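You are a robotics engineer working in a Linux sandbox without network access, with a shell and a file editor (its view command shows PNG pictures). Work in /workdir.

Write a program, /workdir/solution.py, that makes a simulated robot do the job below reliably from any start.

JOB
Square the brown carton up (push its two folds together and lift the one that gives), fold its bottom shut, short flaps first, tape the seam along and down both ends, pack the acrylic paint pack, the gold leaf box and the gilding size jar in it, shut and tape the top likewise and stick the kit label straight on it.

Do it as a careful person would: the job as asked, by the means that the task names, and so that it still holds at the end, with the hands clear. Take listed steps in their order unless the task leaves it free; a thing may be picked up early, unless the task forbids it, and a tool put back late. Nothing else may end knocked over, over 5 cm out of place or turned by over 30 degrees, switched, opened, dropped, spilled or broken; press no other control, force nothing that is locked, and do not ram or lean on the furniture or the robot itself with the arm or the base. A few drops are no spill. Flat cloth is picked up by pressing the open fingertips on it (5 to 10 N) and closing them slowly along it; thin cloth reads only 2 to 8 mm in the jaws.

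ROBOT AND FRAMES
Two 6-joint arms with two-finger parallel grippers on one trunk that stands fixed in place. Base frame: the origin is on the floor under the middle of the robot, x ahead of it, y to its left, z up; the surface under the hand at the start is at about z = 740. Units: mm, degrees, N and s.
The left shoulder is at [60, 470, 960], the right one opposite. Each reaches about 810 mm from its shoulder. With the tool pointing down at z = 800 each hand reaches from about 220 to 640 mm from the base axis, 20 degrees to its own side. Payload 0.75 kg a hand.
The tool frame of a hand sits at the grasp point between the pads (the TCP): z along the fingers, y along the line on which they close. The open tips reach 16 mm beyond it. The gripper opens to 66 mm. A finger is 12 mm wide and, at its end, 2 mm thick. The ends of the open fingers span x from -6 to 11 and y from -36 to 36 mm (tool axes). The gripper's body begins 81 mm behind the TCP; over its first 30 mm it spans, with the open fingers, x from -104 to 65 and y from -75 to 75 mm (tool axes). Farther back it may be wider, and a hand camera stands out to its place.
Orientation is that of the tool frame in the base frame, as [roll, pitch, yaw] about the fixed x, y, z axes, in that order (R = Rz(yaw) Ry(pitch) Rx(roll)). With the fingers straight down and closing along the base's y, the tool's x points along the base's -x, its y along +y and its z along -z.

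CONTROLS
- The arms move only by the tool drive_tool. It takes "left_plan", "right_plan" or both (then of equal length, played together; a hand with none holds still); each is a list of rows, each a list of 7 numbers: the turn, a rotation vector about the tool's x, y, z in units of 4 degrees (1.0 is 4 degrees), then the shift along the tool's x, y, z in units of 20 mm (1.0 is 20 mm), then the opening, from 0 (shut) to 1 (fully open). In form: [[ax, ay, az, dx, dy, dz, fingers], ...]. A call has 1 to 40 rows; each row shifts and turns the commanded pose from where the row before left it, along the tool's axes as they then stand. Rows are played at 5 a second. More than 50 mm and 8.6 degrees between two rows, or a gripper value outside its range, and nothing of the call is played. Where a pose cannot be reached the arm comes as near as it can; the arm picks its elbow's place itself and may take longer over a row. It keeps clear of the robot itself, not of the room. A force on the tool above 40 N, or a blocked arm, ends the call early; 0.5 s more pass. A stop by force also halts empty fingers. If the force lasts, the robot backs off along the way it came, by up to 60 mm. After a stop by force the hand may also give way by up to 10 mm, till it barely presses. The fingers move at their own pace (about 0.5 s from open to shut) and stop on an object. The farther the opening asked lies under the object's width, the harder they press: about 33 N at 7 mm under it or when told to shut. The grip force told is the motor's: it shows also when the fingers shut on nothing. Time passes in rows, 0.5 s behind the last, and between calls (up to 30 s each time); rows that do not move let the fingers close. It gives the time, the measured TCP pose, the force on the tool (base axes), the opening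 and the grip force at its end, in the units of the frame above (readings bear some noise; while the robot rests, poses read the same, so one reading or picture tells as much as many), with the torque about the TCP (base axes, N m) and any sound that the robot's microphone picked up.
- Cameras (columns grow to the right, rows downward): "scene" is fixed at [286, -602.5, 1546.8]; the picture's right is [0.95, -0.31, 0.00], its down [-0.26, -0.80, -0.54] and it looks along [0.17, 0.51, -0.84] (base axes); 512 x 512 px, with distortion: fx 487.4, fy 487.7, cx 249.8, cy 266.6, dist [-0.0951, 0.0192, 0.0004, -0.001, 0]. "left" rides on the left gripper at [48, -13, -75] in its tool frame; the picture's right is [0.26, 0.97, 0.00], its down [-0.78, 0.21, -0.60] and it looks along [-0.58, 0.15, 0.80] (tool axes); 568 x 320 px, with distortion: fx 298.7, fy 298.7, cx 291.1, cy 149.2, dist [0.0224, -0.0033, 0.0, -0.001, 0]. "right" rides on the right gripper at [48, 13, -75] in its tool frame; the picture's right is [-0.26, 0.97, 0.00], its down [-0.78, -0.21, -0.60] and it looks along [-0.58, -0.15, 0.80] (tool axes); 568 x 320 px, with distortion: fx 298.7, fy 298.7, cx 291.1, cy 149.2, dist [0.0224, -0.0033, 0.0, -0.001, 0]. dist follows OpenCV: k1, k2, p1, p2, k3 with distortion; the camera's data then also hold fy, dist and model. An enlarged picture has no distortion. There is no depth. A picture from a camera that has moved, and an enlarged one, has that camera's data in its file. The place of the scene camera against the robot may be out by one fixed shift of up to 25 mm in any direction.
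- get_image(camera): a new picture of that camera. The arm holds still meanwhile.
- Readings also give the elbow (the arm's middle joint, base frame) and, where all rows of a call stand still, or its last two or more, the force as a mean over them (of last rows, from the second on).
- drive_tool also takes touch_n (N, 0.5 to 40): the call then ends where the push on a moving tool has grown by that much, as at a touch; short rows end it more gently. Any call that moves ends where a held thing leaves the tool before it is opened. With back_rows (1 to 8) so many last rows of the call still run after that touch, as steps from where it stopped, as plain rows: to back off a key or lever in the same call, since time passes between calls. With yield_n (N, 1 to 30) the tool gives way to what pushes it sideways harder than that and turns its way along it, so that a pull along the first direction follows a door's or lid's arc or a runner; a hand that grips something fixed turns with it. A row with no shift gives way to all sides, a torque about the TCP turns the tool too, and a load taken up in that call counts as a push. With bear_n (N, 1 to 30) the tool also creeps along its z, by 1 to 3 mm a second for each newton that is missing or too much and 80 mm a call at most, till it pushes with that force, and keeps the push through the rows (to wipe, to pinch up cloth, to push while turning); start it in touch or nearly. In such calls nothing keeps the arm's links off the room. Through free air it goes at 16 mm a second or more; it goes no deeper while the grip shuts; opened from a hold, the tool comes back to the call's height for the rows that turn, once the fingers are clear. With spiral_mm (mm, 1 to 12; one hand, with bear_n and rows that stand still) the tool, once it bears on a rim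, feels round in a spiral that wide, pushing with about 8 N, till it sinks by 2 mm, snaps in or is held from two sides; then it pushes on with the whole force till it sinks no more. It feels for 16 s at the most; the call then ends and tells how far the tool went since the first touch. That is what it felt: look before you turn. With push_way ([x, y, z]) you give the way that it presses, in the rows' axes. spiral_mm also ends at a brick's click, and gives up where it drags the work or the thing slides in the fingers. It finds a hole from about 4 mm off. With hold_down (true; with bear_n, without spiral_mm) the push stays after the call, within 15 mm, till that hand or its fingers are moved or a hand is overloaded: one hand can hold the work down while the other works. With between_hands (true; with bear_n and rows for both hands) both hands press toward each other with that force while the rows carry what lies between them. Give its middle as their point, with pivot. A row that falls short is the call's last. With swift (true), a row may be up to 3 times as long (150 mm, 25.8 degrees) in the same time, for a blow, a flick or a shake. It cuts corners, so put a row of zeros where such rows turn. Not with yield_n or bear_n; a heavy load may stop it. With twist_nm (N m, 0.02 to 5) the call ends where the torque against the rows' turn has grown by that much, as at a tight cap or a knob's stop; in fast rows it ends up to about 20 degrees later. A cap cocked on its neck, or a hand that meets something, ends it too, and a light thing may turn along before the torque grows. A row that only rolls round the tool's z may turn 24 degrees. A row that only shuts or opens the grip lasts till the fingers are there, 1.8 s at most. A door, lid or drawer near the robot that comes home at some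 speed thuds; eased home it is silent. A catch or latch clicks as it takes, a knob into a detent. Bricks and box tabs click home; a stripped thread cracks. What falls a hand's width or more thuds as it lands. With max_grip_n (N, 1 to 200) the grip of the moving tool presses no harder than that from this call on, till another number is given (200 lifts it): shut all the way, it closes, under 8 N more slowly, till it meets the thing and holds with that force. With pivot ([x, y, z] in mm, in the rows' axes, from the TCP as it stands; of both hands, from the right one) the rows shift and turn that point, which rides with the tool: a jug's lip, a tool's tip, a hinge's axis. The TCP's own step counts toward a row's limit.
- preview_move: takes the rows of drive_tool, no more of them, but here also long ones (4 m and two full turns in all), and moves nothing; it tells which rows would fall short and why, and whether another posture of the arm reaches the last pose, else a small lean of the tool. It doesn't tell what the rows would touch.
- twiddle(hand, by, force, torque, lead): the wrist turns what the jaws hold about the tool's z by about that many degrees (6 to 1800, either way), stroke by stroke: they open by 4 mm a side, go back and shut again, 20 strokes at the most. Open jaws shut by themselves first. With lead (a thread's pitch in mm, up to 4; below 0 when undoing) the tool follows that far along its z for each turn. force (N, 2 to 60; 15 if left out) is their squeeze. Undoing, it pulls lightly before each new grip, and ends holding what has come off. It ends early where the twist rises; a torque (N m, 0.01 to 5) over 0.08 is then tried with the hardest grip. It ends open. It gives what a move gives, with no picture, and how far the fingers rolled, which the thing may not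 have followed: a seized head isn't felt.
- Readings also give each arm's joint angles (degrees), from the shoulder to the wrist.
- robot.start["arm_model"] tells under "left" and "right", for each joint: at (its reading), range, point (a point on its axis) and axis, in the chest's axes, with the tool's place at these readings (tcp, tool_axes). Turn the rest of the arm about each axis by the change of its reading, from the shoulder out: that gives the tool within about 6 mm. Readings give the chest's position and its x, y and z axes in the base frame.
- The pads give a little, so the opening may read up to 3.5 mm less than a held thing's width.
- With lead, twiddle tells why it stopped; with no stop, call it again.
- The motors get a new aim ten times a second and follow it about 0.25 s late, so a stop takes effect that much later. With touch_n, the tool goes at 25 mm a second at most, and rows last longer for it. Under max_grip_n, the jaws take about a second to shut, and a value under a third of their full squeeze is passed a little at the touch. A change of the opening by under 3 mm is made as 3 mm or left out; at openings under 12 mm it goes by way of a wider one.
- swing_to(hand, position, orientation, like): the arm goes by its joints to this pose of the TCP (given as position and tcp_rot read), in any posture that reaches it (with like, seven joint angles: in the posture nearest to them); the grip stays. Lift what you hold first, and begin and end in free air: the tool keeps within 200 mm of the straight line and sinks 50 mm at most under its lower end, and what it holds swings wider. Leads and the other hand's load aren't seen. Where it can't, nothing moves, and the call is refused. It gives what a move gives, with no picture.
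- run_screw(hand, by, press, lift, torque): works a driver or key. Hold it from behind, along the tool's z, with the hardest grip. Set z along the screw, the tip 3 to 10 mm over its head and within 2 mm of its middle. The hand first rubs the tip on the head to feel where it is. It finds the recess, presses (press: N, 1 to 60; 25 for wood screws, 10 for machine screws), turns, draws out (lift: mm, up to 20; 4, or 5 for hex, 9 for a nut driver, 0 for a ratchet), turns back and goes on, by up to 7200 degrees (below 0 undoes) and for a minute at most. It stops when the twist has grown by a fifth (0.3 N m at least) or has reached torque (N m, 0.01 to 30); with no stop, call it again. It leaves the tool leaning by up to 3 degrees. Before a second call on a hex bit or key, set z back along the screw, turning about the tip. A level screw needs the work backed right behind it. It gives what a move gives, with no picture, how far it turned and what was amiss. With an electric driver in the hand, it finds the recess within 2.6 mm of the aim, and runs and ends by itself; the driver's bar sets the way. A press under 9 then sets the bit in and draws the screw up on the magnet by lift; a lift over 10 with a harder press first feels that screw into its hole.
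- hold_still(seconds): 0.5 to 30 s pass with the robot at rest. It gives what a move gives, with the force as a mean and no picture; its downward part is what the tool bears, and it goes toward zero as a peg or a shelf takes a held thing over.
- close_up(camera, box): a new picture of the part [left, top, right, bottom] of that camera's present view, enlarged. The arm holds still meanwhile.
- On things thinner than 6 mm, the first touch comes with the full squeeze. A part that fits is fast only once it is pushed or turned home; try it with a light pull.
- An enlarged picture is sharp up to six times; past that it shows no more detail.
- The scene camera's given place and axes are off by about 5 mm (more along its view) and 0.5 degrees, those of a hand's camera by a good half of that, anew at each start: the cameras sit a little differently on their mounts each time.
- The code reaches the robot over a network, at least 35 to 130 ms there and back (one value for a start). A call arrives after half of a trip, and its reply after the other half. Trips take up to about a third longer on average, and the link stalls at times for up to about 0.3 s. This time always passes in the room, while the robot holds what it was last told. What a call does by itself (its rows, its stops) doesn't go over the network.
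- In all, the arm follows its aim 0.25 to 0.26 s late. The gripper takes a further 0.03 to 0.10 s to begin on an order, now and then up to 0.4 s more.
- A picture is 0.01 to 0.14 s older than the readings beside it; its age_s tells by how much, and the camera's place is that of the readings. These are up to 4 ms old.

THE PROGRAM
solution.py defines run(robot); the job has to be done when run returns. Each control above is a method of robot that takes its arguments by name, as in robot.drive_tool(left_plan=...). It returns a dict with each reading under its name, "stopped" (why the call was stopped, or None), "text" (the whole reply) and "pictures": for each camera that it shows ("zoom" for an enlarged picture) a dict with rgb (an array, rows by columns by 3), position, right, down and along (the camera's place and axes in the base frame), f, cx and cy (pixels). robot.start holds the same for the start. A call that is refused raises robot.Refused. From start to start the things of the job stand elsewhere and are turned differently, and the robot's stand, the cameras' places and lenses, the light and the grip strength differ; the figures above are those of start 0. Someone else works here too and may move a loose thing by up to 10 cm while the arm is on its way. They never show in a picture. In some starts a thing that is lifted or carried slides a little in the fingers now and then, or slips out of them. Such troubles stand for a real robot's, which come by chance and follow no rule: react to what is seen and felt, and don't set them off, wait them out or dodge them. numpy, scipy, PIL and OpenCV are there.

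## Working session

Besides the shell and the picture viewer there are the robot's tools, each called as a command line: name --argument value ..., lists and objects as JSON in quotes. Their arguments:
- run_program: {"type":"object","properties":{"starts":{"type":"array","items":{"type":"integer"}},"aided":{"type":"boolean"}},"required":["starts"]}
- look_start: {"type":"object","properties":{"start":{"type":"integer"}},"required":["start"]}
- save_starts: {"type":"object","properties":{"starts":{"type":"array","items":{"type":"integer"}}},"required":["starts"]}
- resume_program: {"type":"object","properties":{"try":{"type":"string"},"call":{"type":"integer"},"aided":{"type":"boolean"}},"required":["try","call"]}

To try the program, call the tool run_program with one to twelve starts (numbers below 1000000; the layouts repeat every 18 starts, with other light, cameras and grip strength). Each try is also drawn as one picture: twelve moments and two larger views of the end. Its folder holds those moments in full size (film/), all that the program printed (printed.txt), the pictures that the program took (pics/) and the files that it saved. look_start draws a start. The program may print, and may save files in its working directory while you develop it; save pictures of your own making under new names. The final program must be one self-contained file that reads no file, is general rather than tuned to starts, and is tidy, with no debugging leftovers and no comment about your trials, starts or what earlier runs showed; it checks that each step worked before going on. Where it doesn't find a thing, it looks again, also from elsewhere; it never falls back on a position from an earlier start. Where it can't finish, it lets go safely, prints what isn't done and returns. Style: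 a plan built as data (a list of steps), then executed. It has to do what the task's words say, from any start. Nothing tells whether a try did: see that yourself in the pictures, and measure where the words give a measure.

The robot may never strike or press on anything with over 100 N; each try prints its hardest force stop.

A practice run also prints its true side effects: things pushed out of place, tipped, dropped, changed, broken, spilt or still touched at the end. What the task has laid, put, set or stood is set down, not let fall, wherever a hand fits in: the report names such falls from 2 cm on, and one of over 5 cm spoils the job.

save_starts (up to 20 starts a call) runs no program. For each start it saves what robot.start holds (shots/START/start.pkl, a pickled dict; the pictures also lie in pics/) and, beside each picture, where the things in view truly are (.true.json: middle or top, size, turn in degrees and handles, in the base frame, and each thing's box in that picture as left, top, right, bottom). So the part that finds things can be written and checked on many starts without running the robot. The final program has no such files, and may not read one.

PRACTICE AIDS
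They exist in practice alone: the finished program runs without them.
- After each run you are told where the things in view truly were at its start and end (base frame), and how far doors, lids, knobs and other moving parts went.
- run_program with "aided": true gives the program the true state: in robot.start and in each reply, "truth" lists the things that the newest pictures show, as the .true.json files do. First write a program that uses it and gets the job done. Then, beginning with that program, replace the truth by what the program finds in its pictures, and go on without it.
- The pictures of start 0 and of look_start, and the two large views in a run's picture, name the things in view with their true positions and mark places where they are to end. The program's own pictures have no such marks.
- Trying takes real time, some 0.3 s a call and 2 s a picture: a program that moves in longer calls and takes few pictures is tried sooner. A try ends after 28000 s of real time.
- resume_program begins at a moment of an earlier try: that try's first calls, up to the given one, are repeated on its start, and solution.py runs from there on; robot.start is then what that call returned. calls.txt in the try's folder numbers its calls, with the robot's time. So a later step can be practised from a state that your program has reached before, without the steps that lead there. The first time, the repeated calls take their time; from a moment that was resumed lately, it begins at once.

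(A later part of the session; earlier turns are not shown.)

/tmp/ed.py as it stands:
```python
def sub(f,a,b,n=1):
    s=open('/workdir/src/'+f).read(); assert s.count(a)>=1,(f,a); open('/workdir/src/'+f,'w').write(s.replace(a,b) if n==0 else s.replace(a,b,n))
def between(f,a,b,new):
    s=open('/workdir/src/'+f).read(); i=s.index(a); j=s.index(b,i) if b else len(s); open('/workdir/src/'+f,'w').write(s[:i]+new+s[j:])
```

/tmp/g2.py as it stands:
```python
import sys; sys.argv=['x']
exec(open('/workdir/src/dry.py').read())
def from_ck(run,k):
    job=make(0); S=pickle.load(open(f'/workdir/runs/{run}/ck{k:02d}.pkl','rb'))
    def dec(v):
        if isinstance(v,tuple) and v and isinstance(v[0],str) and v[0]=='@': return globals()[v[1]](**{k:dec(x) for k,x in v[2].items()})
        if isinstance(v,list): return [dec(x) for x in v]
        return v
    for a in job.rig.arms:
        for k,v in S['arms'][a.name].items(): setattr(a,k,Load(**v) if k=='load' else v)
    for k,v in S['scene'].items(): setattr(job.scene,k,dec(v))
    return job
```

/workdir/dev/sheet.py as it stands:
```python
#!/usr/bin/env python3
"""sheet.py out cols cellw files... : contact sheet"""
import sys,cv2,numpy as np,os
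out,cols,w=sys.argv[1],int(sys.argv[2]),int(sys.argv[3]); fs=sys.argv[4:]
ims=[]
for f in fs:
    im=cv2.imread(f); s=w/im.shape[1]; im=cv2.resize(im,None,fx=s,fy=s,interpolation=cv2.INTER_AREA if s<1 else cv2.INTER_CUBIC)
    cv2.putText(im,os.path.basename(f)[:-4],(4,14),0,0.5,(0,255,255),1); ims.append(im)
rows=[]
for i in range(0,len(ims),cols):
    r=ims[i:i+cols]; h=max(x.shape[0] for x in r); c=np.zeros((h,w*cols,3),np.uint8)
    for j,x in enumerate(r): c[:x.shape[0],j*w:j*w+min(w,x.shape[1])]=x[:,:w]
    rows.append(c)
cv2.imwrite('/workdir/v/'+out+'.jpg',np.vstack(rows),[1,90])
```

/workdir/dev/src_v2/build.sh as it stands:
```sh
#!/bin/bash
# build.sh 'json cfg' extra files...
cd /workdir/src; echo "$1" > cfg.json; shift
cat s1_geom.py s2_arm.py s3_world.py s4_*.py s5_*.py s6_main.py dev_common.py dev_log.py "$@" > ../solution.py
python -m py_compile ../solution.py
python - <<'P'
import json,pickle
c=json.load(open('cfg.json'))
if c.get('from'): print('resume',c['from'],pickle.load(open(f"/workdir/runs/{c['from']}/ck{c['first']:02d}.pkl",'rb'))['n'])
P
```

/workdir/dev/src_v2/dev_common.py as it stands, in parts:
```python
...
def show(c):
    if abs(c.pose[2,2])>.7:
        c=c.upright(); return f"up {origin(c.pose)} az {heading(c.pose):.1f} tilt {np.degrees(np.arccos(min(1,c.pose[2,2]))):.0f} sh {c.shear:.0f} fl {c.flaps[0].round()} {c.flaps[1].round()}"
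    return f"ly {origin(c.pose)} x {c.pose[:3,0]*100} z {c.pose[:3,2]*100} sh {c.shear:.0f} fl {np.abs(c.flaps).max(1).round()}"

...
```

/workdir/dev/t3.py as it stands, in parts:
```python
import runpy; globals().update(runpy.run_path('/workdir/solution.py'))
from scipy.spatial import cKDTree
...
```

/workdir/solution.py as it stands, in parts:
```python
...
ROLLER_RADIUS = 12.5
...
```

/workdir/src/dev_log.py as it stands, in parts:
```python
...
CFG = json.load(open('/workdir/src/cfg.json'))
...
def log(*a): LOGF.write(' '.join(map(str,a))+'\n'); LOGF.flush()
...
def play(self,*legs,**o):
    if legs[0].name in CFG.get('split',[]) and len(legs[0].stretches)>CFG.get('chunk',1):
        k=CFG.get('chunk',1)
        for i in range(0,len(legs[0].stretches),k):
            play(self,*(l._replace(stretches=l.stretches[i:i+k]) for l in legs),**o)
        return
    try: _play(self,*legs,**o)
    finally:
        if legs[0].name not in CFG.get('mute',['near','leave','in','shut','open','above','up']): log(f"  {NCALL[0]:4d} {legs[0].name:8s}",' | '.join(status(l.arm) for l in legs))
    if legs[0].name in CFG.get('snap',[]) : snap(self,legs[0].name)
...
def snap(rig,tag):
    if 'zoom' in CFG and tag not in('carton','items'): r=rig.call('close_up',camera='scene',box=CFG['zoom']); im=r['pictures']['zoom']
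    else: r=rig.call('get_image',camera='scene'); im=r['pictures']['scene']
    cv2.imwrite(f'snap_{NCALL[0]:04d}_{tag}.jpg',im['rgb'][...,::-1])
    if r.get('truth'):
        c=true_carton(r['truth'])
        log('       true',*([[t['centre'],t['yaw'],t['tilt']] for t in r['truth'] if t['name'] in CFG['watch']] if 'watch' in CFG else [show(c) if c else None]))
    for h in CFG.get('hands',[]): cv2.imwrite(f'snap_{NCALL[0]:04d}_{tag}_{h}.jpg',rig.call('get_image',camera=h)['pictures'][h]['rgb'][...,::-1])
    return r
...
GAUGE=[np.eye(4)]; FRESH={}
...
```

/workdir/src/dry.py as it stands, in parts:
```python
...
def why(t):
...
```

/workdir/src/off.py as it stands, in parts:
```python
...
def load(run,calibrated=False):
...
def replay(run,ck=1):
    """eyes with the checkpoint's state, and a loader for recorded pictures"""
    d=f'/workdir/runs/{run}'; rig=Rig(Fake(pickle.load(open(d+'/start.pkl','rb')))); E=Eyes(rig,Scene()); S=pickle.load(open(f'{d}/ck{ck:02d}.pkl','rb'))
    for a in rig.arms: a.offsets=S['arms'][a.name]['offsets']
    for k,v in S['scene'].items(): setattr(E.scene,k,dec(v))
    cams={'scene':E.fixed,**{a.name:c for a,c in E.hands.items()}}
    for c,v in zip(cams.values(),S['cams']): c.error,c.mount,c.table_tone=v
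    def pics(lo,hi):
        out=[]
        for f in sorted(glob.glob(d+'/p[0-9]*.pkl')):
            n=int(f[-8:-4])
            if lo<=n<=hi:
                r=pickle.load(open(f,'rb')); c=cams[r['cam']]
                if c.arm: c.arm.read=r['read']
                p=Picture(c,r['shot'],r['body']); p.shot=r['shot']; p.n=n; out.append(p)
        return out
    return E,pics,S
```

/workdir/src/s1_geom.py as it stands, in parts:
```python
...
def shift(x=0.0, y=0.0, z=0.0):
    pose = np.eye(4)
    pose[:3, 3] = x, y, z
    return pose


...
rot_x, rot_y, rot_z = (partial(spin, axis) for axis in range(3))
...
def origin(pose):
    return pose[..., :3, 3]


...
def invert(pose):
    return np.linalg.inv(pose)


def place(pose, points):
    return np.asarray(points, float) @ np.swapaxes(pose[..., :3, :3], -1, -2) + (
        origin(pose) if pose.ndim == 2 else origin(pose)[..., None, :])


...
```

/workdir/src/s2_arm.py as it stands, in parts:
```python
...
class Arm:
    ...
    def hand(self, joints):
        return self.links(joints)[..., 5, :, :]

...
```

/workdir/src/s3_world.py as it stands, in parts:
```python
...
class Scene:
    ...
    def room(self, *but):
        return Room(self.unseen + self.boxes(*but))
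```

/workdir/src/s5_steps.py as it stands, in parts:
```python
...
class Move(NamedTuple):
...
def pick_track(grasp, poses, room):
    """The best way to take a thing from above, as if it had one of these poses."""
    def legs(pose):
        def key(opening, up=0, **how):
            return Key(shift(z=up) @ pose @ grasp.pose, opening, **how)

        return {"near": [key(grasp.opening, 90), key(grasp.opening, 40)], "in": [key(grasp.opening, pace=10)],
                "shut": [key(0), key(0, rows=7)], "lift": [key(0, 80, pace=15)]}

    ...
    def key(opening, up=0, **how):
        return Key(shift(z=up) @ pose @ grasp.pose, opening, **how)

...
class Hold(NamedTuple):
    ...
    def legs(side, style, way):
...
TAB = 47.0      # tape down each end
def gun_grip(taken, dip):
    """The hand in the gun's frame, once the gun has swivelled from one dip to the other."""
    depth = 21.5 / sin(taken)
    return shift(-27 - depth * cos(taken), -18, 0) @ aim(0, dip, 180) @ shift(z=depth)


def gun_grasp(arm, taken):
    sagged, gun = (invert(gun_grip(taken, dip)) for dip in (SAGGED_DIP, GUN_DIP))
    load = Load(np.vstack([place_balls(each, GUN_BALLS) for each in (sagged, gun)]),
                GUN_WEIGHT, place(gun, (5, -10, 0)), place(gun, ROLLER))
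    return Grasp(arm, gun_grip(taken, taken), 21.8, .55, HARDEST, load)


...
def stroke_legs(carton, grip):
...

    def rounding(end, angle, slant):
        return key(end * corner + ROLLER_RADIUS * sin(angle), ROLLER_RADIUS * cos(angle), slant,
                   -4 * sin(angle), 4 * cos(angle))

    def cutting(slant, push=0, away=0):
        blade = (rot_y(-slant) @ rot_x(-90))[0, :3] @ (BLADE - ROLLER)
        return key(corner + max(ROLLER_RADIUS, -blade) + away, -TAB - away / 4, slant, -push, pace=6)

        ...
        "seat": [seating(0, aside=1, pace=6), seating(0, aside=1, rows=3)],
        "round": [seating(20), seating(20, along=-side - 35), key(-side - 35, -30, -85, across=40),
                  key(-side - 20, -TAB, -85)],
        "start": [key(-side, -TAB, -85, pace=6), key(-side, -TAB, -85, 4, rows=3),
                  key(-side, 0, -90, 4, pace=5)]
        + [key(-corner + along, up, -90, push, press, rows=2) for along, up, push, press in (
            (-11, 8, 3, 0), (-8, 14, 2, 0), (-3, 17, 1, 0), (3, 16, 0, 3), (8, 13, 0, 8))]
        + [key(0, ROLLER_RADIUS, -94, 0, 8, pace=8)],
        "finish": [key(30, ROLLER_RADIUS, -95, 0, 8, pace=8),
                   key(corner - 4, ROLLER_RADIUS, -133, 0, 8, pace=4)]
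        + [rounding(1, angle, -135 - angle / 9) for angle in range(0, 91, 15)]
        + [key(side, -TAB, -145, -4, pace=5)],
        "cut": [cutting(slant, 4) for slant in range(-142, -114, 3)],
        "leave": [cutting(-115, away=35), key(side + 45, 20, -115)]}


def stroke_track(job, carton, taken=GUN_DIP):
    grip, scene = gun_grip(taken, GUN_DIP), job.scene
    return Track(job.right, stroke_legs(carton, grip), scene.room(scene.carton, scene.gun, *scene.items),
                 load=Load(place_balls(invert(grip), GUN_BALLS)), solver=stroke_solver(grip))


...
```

```bash
cd /workdir/runs; cut -c1-190 068*/log.txt | tail -n +16; python ../dev/sheet.py a 4 360 068*/snap*.jpg
```

```text
   225 press    l [327 -78 928] e[-10.7  -2.2   1.8] r1.2 F[ 0 -3  9] w53.8
     225 find None [172/186 d1.1 n15 p2] up [ 375.1 -120.6  866.5] az 119.5 tilt 0 sh 88 fl [90. 90. 90. 90.] [ 2.  0. -1.  1.]
             true up [ 375.2 -120.1  867. ] az 119.6 tilt 0 sh 88 fl [88. 90. 84. 90.] [ 3. -0. -2.  0.]
== 6 tape the bottom (call 231, t 540, real 156)
     232 confirm True [101/138 d0.9 n1 p2] tape gun [ 459.7 -556.2] 35 err [0.6 0.7] 0.4
   235 near     r [ 447 -585  788] e[-1.4  0.9  0.3] r0.3 F[2 0 4] w36.2
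     237 confirm True [80/114 d1.3 n1 p2] tape gun [ 459.7 -556.6] 35 err [0.6 0.4] 0.4
   242 lift     r [ 447 -586  825] e[-1.  -0.1 -2.6] r0.3 F[ -1   0 -11] w21.8
       true [[462.0, -553.0, 839.0], 35.0, 15]
   246 near     r [ 310 -304 1060] e[ 1.8  0.4 -3.3] r0.8 F[ 1 -1  1] w21.8
   251 seat     r [ 367 -278 1059] e[ 1.6  0.2 -2.3] r0.5 F[-2  0 -2] w21.8
       true [[358.0, -297.0, 1030.0], 110.0, 91]
   253 round    r [ 487 -275 1034] e[ 0.8 -3.5 -2.8] r0.5 F[-8 -4 -5] w21.8
       true [[478.0, -295.0, 1005.0], 109.0, 91]
      heard: rip, rip, rip
      heard: rip
   260 start    r [ 406 -130 1102] e[ 1.7 -2.7  0.7] r0.8 F[-2 -5 -1] w21.8
       true [[399.0, -153.0, 1076.0], -65.0, 90]
   262 away     l [336 -75 974] e[-1.4  0.6 -2.5] r0.5 F[ 0  0 -6] w62.2
   264 near     l [397 -40 950] e[ 0.8 -0.   2.9] r0.2 F[ 2 -1  4] w0.0
   266 press    l [394 -39 925] e[-2.1  0.8 -1. ] r0.4 F[ 3  0 12] w0.0
      heard: rip, rip, rip
      heard: rip, rip, rip
   268 finish   r [ 285   94 1014] e[ 8.4 -5.  19.1] r3.2 F[0 6 6] w25.3
       true [[283.0, 61.0, 1023.0], -64.0, 81]
      heard: rip
   270 cut      r [ 320   31 1074] e[ 9.5 -7.5 36.2] r4.8 F[-1  7 16] w25.8
       true [[321.0, -2.0, 1068.0], -63.0, 83]
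      heard: rip
   272 leave    r [ 290   66 1117] e[-3.1 -3.4 12.1] r0.9 F[ -2 -16 -10] w22.7
   273 leave    l [394 -38 951] e[-2.   1.5 -5.7] r0.5 F[ 0  1 -4] w0.0
      heard: snap
   276 near     r [ 445 -585  762] e[-3.1  1.3  0.4] r0.5 F[-3  3  1] w21.8
   281 down     r [ 448 -588  750] e[-0.1 -2.1  1.4] r0.5 F[-3  2  3] w21.8
       true [[461.0, -557.0, 770.0], 35.0, 1]
   283 open     r [ 449 -590  749] e[ 0.6 -3.3  1.1] r0.6 F[-2  2  2] w31.4
   284 leave    r [ 448 -589  838] e[-0.2 -3.   0.6] r0.9 F[-2  0 -6] w31.4
     284 find None [320/377 d0.7 n32 p3] up [ 377.5 -116.7  866.5] az 120.4 tilt 0 sh 88 fl [90. 90. 90. 90.] [2. 0. 1. 0.]
             true up [ 377.6 -117.3  866.4] az 120.8 tilt 0 sh 87 fl [90. 90. 90. 90.] [ 2. -0.  0.  0.]
end 291 real 308
```

View /workdir/v/a.jpg

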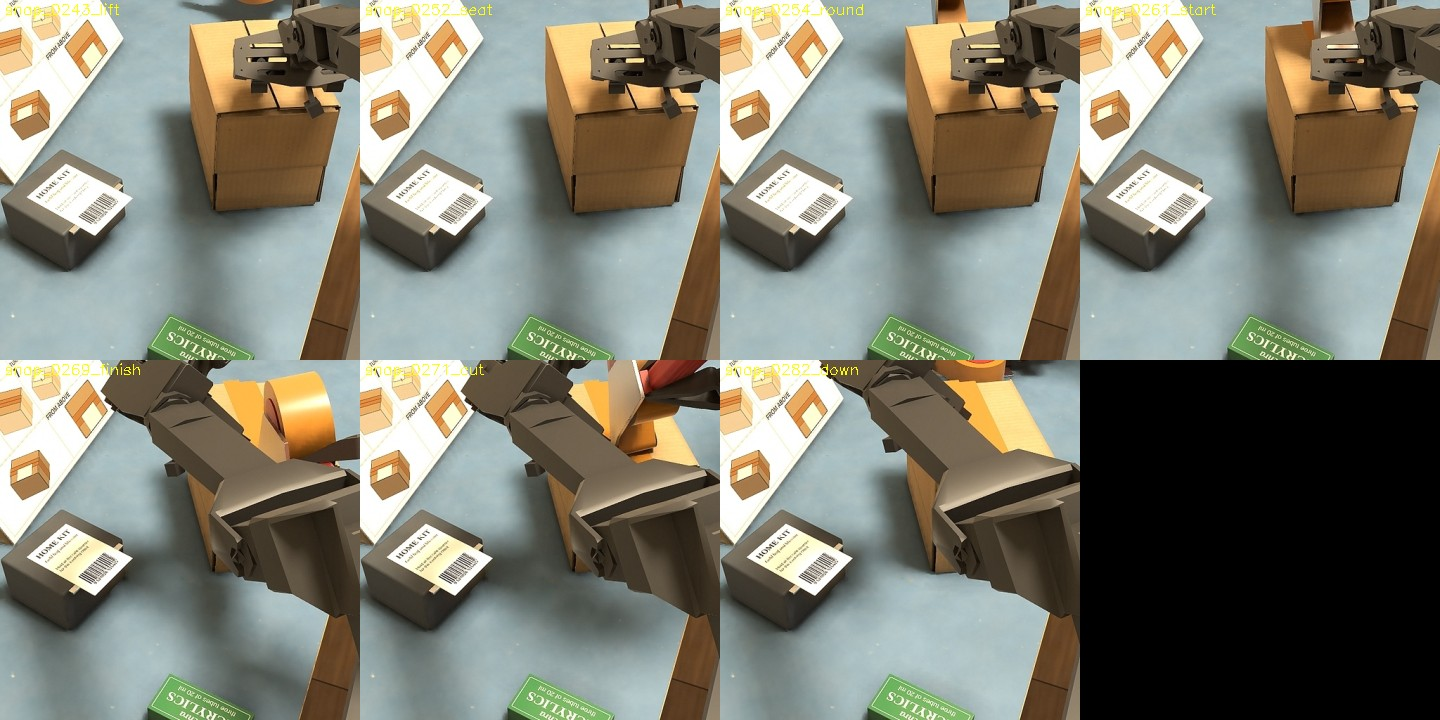

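```bash
cd /workdir/src; export OMP_NUM_THREADS=1 OPENBLAS_NUM_THREADS=1; cat > /tmp/g3.py <<'E'
exec(open('/tmp/g2.py').read())
job=from_ck('068_start36',6); scene=job.scene; gun=scene.gun; G=pickle.load(open('/workdir/runs/068_start36/ck06.pkl','rb'))['gauge']
for taken in(55,50,46):
    grasp=gun_grasp(job.right,taken); handle=shift(*origin(grasp.pose))
    p=pick_track(grasp,(gun.pose @ handle @ rot_z(turn) @ invert(handle) for turn in (0, 6, -6, 12, -12)),scene.room(gun)); s=stroke_track(job,scene.carton,taken)
    print(taken,p.spare,s.spare,why(s))
    if min(p.spare,s.spare)>11.5: break
print('expected',[ (d,origin(invert(gun_grip(taken,d)))) for d in(55,48,40)])
for t,n,hand,true in((p,'lift',(447,-586,825),(462,-553,839)),(s,'seat',(367,-278,1059),(358,-297,1030)),(s,'round',(487,-275,1034),(478,-295,1005)),(s,'start',(406,-130,1102),(399,-153,1076)),(s,'finish',(285,94,1014),(283,61,1023)),(s,'cut',(320,31,1074),(321,-2,1068))):
    H=job.right.hand(t[n].stretches[-1][-1,:6]); print(n,origin(H),end=' '); H[:3,3]=hand
    print(place(invert(H),place(G,true)), 'axle in hand', job.right.hand(t[n].stretches[-1][-1,:6])[:3,:3].T@Z)
print(show(scene.carton))
E
python /tmp/g3.py; grep -n "finish\|cut " ../runs/05[0-9]*/log.txt | cut -c1-140 | tail -8
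```

```text
55 12.0 12.0 r:table@near
expected [(55, array([ 34.4, -18. ,  -2.1])), (48, array([ 31.3, -18. ,   1.9])), (40, array([ 27., -18.,   6.]))]
lift [ 448.  -586.3  827.5] [ 32.1 -17.3   5.4] axle in hand [ 0.6  0.  -0.8]
seat [ 365.5 -278.5 1061.4] [ 32.8 -17.    0.4] axle in hand [-0.8  0.1 -0.6]
round [ 486.3 -271.7 1036.7] [ 33.6 -16.8   0.4] axle in hand [-0.8  0.1 -0.6]
start [ 404.8 -127.4 1101. ] [ 32.8 -16.3   0.5] axle in hand [-0.8 -0.1 -0.6]
finish [276.7  99.2 994.8] [ 26.  -24.3  -4.4] axle in hand [-0.5 -0.8 -0.3]
cut [ 310.9   38.8 1037.3] [ 24.4 -25.3  -2.5] axle in hand [-0.7 -0.4 -0.5]
up [ 375.1 -120.6  866.5] az 119.5 tilt 0 sh 88 fl [90. 90. 90. 90.] [ 2.  0. -1.  1.]
../runs/050_start13/log.txt:84:   135 finish   r [ 302  100 1025] e[20.7 -9.3 26.4] r4.4 F[2 0 7] w22.0
../runs/050_start13/log.txt:85:   136 cut      r [ 334   38 1048] e[17.2 -8.6  5.1] r3.1 F[ 3 12 -4] w22.0
../runs/055_start13/log.txt:26:   115 finish   r [282  94 997] e[-2.7 -1.8 -1.3] r2.5 F[-1  2  0] w21.8
../runs/055_start13/log.txt:28:   116 cut      r [ 313   32 1041] e[-4.7 -0.7 -2. ] r2.5 F[ 0 15 -3] w21.8
../runs/055_start13/log.txt:94:   303 finish   r [263  84 928] e[-10.6  -2.6   1.2] r0.8 F[-3  2  1] w21.8
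../runs/055_start13/log.txt:96:   304 cut      r [303  25 970] e[-9.2 -1.1 -1.5] r1.4 F[-1 13 -8] w22.0
```

```bash
cd /workdir/src; export OMP_NUM_THREADS=1 OPENBLAS_NUM_THREADS=1; cat > /tmp/e.py <<'E'
exec(open('/tmp/ed.py').read())
sub('dev_log.py','''    for h in CFG.get('hands',[])''','''        for a in rig.arms:
            for t in r['truth']:
                if a.load.weight and t['name'] in CFG.get('watch',[]): log('       in hand',place(invert(a.pose),place(GAUGE[0],t['centre'])))
    for h in CFG.get('hands',[])''')
sub('s5_steps.py','''        "finish": [key(30, ROLLER_RADIUS, -95, 0, 8, pace=8),
                   key(corner - 4, ROLLER_RADIUS, -133, 0, 8, pace=4)]
        + [rounding(1, angle, -135 - angle / 9) for angle in range(0, 91, 15)]
        + [key(side, -TAB, -145, -4, pace=5)],
''','''        "finish": [key(30, ROLLER_RADIUS, -95, 2, 8, pace=8), key(corner - 4, ROLLER_RADIUS, -128, 2, 4, pace=4),
                   key(corner + 8, 11, -133, 2, 3, pace=4), key(side + 6, 2, -138, 1, 2, pace=4),
                   key(side + 5, -12, -142, 0, 2, pace=4), key(side, -22, -145, -4, 2, pace=4),
                   key(side, -TAB, -145, -4, 2, pace=5)],
''')
between('s5_steps.py','    def rounding(end','    def cutting(','')
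E
python /tmp/e.py; ./build.sh '{"rec":0,"from":"068_start36","first":6,"upto":7,"setbacks":0,"snap":["finish","cut"],"split":["finish","cut"],"chunk":1,"watch":["red tape gun"],"zoom":[180,100,400,320],"hands":["right"],"mute":["in","shut","near","open"]}'; python - <<'E'
s=open('/workdir/solution.py').read()
s=s.replace("k=CFG.get('chunk',1)\n","k=CFG.get('chunk',1)*(5 if legs[0].name=='cut' else 1)\n").replace("len(legs[0].stretches)>CFG.get('chunk',1)","len(legs[0].stretches)>CFG.get('chunk',1)*(5 if legs[0].name=='cut' else 1)")
open('/workdir/solution.py','w').write(s)
E
```

```text
resume 068_start36 231
```

resume_program --try "068_start36" --call 231 --aided true

```text
start 36: the program ran to its end; ended at 670 s after 78 calls; force stops 0; side effects: none; picture: runs/069_start36/film.png
truly, at the start (base frame, mm): brown carton middle [408.0, -153.0, 742.0], turned -72.0 degrees; acrylic paint pack middle [326.0, 235.0, 754.0], turned -7.0 degrees; brown carton inside top [366.0, -167.0, 818.0], turned -72.0 degrees; gold leaf box middle [314.0, 109.0, 756.0], turned 82.0 degrees; gilding size jar middle [406.0, 82.0, 760.0], turned -163.0 degrees; kit label middle [539.0, 113.0, 815.0], turned -102.0 degrees; brown carton left bottom flap middle [318.0, -151.0, 748.0], turned to 0.0 degrees (shut 90.0, open 0.0); brown carton front bottom flap middle [324.0, -181.0, 742.0], turned to 0.0 degrees (shut 90.0, open 0.0); brown carton left wall middle [399.0, -125.0, 748.0], turned to 2.0 degrees (shut 90.0, open 0.0); brown carton left top flap middle [480.0, -98.0, 748.0], turned to 0.0 degrees (shut 90.0, open 0.0); brown carton front top flap middle [493.0, -126.0, 742.0], turned to 0.0 degrees (shut 90.0, open 0.0); brown carton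 back bottom flap middle [370.0, -323.0, 751.0], turned to 0.0 degrees (shut 90.0, open 0.0); brown carton back wall middle [455.0, -296.0, 751.0], turned to 178.0 degrees (shut 90.0, open 0.0); brown carton back top flap middle [539.0, -268.0, 751.0], turned to 0.0 degrees (shut 90.0, open 0.0); label feeder middle [564.0, 108.0, 777.0], turned -102.0 degrees
truly, at the end (base frame, mm): brown carton middle [311.0, -152.0, 866.0], turned -59.0 degrees; acrylic paint pack middle [326.0, 235.0, 754.0], turned -7.0 degrees; brown carton inside top [376.0, -112.0, 911.0], turned -59.0 degrees; gold leaf box middle [287.0, 386.0, 756.0], turned 180.0 degrees; gilding size jar middle [413.0, 411.0, 761.0], turned -163.0 degrees; kit label middle [539.0, 113.0, 815.0], turned -102.0 degrees; brown carton left bottom flap middle [341.0, -57.0, 913.0], turned to 90.0 degrees (shut 90.0, open 0.0); brown carton right bottom flap middle [415.0, -173.0, 913.0], turned to 90.0 degrees (shut 90.0, open 0.0); brown carton back bottom flap middle [413.0, -98.0, 917.0], turned to 90.3 degrees (shut 90.0, open 0.0); brown carton right wall middle [433.0, -206.0, 866.0], turned to 87.4 degrees (shut 90.0, open 0.0); brown carton front bottom flap middle [343.0, -132.0, 917.0], turned to 90.3 degrees (shut 90.0, open 0.0); brown carton left wall middle [323.0, -24.0, 866.0], turned to 87.4 degrees (shut 90.0, open 0.0); brown carton back wall middle [445.0, -78.0, 866.0], turned to 92.6 degrees (shut 90.0, open 0.0); brown carton right top flap middle [433.0, -207.0, 782.0], turned to 0.0 degrees (shut 90.0, open 0.0); red tape gun middle [465.0, -555.0, 769.0], turned 36.0 degrees; brown carton front top flap middle [310.0, -152.0, 778.0], turned to -0.9 degrees (shut 90.0, open 0.0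)
truly, parts that move: brown carton left bottom flap turns from 90 (shut) to 0 (open) degrees: 0 at the start, 0 to 97.2 on the way, 90 at the end; brown carton front bottom flap turns from 90 (shut) to 0 (open) degrees: 0 at the start, 0 to 90.3 on the way, 90.3 at the end; brown carton left wall turns from 90 (shut) to 0 (open) degrees: 2 at the start, 2 to 89.8 on the way, 87.4 at the end; brown carton left top flap turns from 90 (shut) to 0 (open) degrees: 0 at the start, 0 to 0 on the way, -0 at the end; brown carton front top flap turns from 90 (shut) to 0 (open) degrees: 0 at the start, -3.6 to 0.8 on the way, -0.9 at the end; brown carton back bottom flap turns from 90 (shut) to 0 (open) degrees: 0 at the start, 0 to 90.3 on the way, 90.3 at the end; brown carton back wall turns from 90 (shut) to 0 (open) degrees: 178 at the start, 90.2 to 178 on the way, 92.6 at the end; brown carton back top flap turns from 90 (shut) to 0 (open) degrees: 0 at the start, -0.2 to 3 on the way, 2.1 at the end
```

```bash
cd /workdir/runs; cut -c1-150 069*/log.txt | tail -n +8; python ../dev/sheet.py a 3 480 069*/snap*right.jpg
```

```text
      heard: rip
   256 start    r [ 406 -130 1105] e[ 1.2 -2.5  3.5] r0.3 F[-3 -7 -1] w21.8
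   257 away     l [337 -76 974] e[-0.8  0.2 -2. ] r0.5 F[ 0  0 -5] w62.2
   264 press    l [395 -39 926] e[-1.2  1.3 -0.5] r0.4 F[-3  0  7] w0.0
      heard: rip
   265 finish   r [ 385  -96 1104] e[-2.9  2.2  3.1] r0.9 F[-3 -7 -2] w21.8
       true [[377.0, -121.0, 1076.0], -49.0, 91]
       in hand [ 36.1 -16.8   0.1]
      heard: rip, rip, rip, rip
   269 finish   r [ 296   54 1083] e[-8.4  4.7 -0.8] r1.9 F[ -1 -15  -9] w21.8
       true [[293.0, 19.0, 1068.0], -62.0, 89]
       in hand [ 36.5 -15.9  -0.2]
   272 finish   r [ 286   74 1073] e[-6.8  2.6 -1.3] r2.1 F[  0 -17  -9] w21.8
       true [[282.0, 38.0, 1062.0], -62.0, 89]
       in hand [ 35.8 -15.8  -1. ]
   275 finish   r [ 277   92 1058] e[-4.3  0.9  0.6] r1.7 F[ -1 -20  -9] w21.8
       true [[274.0, 55.0, 1049.0], -62.0, 89]
       in hand [ 36.2 -15.6  -0.5]
   278 finish   r [ 276   98 1040] e[-0.8 -0.   4.1] r1.7 F[0 2 0] w21.8
       true [[274.0, 61.0, 1033.0], -62.0, 89]
       in hand [ 36.1 -15.6  -0.1]
   281 finish   r [ 276   97 1018] e[-0.3 -2.4 -1.2] r1.5 F[-2 -6 -1] w22.3
       true [[273.0, 59.0, 1013.0], -63.0, 88]
       in hand [ 37.4 -14.2  -0.5]
   284 finish   r [277  96 998] e[ 0.6 -3.2  3.3] r1.2 F[-2  4 -1] w22.3
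       true [[274.0, 59.0, 993.0], -63.0, 89]
       in hand [ 36.3 -14.5  -0.5]
      heard: snap
   287 cut      r [ 294   68 1021] e[-0.  -1.  -0.3] r0.9 F[ 0 21 -4] w22.3
       true [[290.0, 32.0, 1007.0], -63.0, 89]
       in hand [ 37.4 -14.3  -0.1]
   290 cut      r [ 311   38 1041] e[ 0.1 -0.8  3.5] r0.9 F[ 0 16  0] w22.3
       true [[305.0, 6.0, 1020.0], -63.0, 89]
       in hand [ 37.3 -14.5  -0.3]
   293 leave    r [ 291   70 1104] e[-2.3 -0.3 -1.5] r0.7 F[  1  -1 -10] w22.3
   294 leave    l [394 -38 956] e[-1.6  1.6 -1.1] r0.6 F[-1  0 -5] w0.0
   300 down     r [ 449 -587  751] e[ 1.3 -0.4  2.9] r0.3 F[-5  4  3] w21.8
   302 leave    r [ 448 -588  840] e[ 0.2 -2.2  2.4] r0.5 F[-1  0 -6] w31.9
     302 find None [329/371 d0.7 n32 p3] up [ 377.6 -116.1  866.5] az 120.8 tilt 0 sh 88 fl [90. 90. 90. 90.] [ 2.  1. -1.  0.]
             true up [ 377.9 -116.9  866.4] az 121.1 tilt 0 sh 87 fl [90. 90. 90. 90.] [ 2. -0. -1.  0.]
end 309 real 233
```

View /workdir/v/a.jpg

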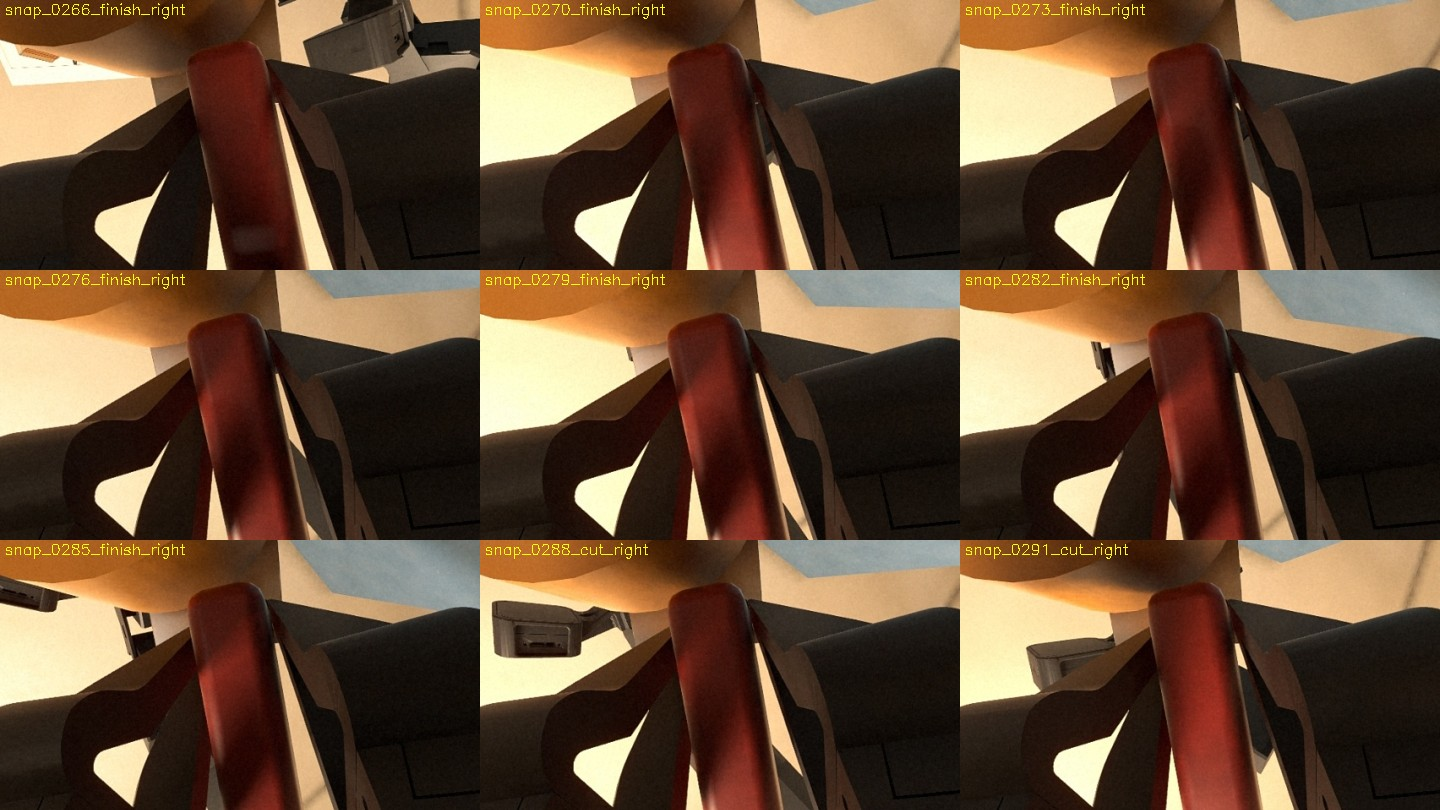

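```bash
cd /workdir/runs/069_start36; ls pics | tail -12; ls film; python - <<'E'
import cv2,glob,numpy as np
f=sorted(glob.glob('pics/*.png'))[-3:]; print(f)
ims=[cv2.imread(x) for x in f]; ims=[cv2.resize(i,(int(i.shape[1]*450/i.shape[0]),450)) for i in ims]
cv2.imwrite('/workdir/v/a.jpg',np.hstack(ims))
E
```

```text
334_right.json
334_right.png
346_zoom.json
346_zoom.png
347_left.json
347_left.png
349_left.json
349_left.png
352_right.json
352_right.png
353_zoom.json
353_zoom.png
00_460s.png
01_485s.png
02_485s.png
03_511s.png
04_540s.png
05_570s.png
06_570s.png
07_600s.png
08_633s.png
09_670s.png
10_670s.png
11_670s.png
['pics/349_left.png', 'pics/352_right.png', 'pics/353_zoom.png']
```

View /workdir/v/a.jpg

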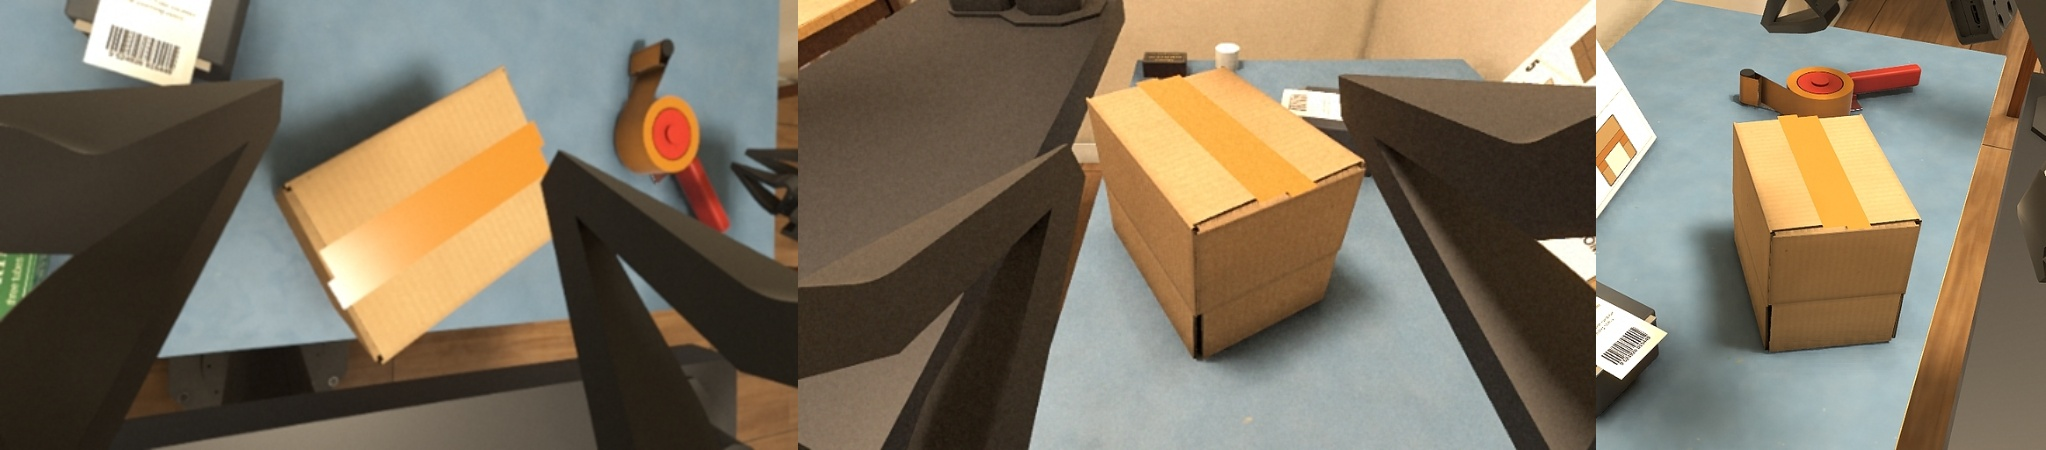

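```bash
cd /workdir/runs; ls 055_start13 | head -50 | tr '\n' ' '; ls 055_start13/film; python - <<'E'
import cv2,glob,numpy as np
a=cv2.imread('069_start36/pics/353_zoom.png'); b=cv2.imread('069_start36/pics/352_right.png'); c=cv2.imread('069_start36/pics/349_left.png'); print(a.shape)
h=a.shape[0]
ims=[a[int(h*.2):int(h*.65),int(h*.28):int(h*.75)],b[30:200,190:420],c[30:270,180:420]]
ims=[cv2.resize(i,(int(i.shape[1]*500/i.shape[0]),500),interpolation=cv2.INTER_CUBIC) for i in ims]
cv2.imwrite('/workdir/v/a.jpg',np.hstack(ims))
E
```

```text
calls.txt ck04.pkl ck05.pkl ck06.pkl ck07.pkl ck08.pkl ck09.pkl ck10.pkl ck11.pkl ck12.pkl ck13.pkl ck14.pkl ck15.pkl ck99.pkl film film.png log.txt pics printed.txt snap_0056_carton.jpg snap_0067_carton.jpg snap_0090_carton.jpg snap_0117_cut.jpg snap_0130_carton.jpg snap_0149_items.jpg snap_0164_items.jpg snap_0178_items.jpg snap_0189_carton.jpg snap_0200_carton.jpg snap_0213_carton.jpg snap_0224_carton.jpg snap_0238_carton.jpg snap_0248_carton.jpg snap_0278_carton.jpg snap_0305_cut.jpg snap_0318_carton.jpg solution.py 00_117s.png
01_147s.png
02_196s.png
03_237s.png
04_292s.png
05_354s.png
06_416s.png
07_480s.png
08_561s.png
09_647s.png
10_769s.png
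11_869s.png
(512, 512, 3)
```

View /workdir/v/a.jpg

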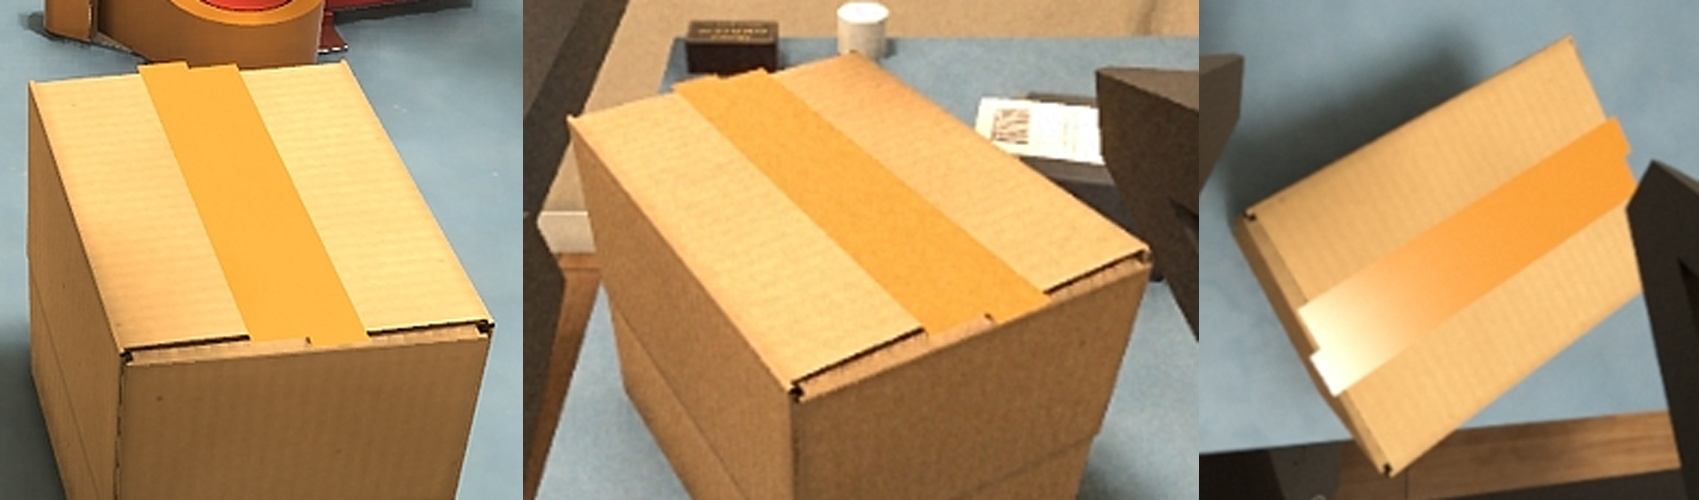

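View /workdir/runs/055_start13/film.png

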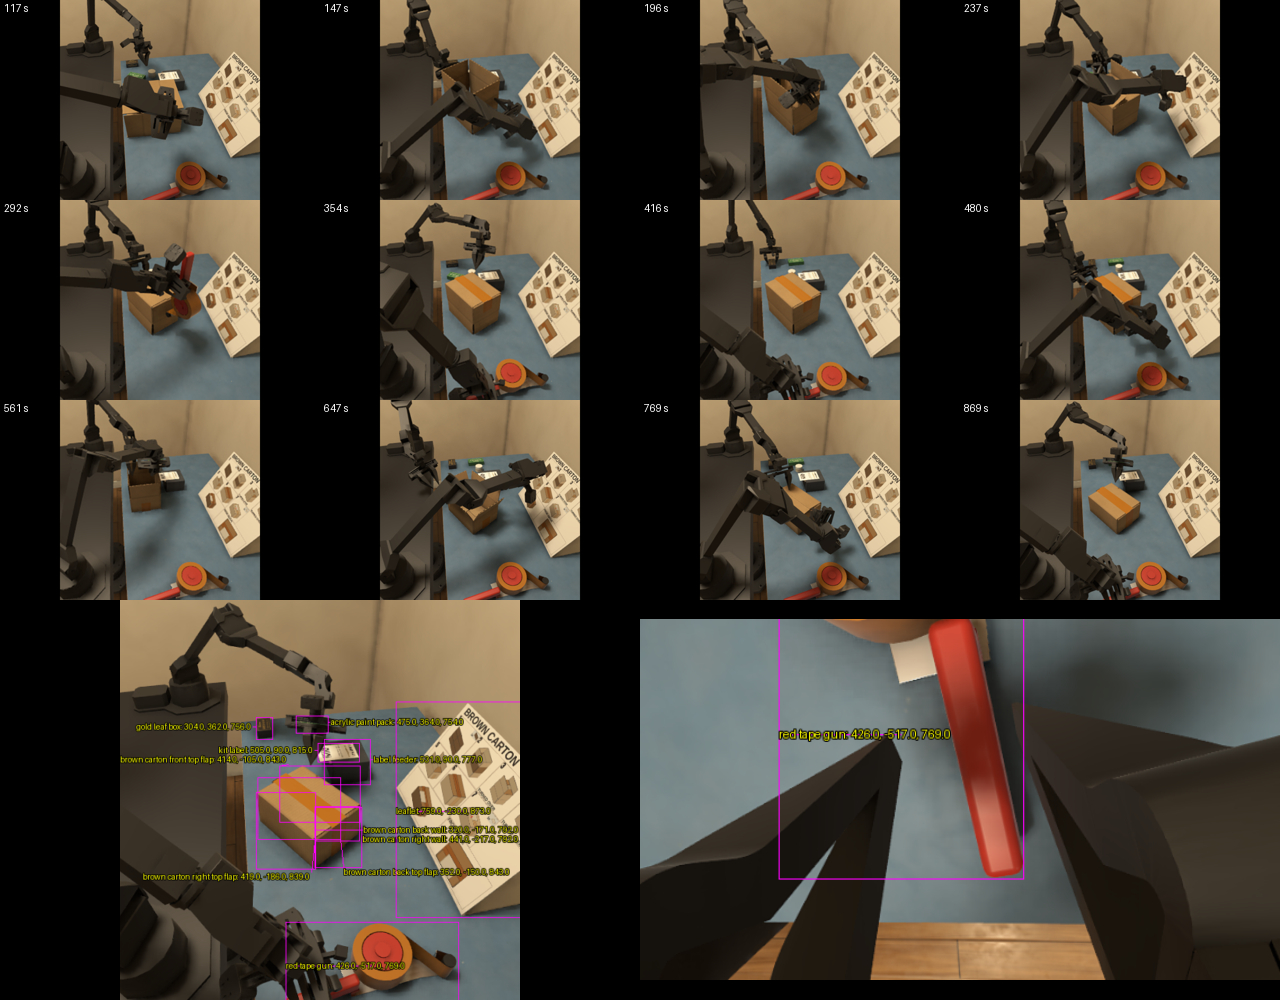

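```bash
cd /workdir; ls dev dev/*.md 2>/dev/null | tr '\n' ' '; grep -l "heard: snap" runs/*/log.txt | tr '\n' ' '; python - <<'E'
import cv2,glob,numpy as np
R='runs/055_start13/'
ims=[cv2.imread(R+'film/06_416s.png'),cv2.imread(R+'film/11_869s.png')]; print([i.shape for i in ims])
ims=[i[int(i.shape[0]*.28):int(i.shape[0]*.72),int(i.shape[1]*.28):int(i.shape[1]*.7)] for i in ims]+[cv2.imread(R+'snap_0305_cut.jpg')]
ims=[cv2.resize(i,(int(i.shape[1]*500/i.shape[0]),500),interpolation=cv2.INTER_CUBIC) for i in ims]
cv2.imwrite('/workdir/v/a.jpg',np.hstack(ims))
E
```

```text
dev: 007_start13.pkl 007_start8.pkl col0.py dry.py e1.py e10.py e11.py e12.py e13.py e14.py e15.py e16.py e17.py e18.py e2.py e3.py e4.py e5.py e6.py e7.py e8.py e9.py grid.py gun0.py gun1.py kin.py lay.py lib0.py lib1.py mk.sh p.sh s040.pkl s042.pkl s043.pkl s044.pkl s046.pkl sheet.py src_v1 src_v2 steps0.py steps1.py steps2.py t.py t2.py t3.py t4.py t5.py tape0.py vis0.py runs/050_start13/log.txt runs/055_start13/log.txt runs/060_start36/log.txt runs/068_start36/log.txt runs/069_start36/log.txt [(400, 640, 3), (400, 640, 3)]
```

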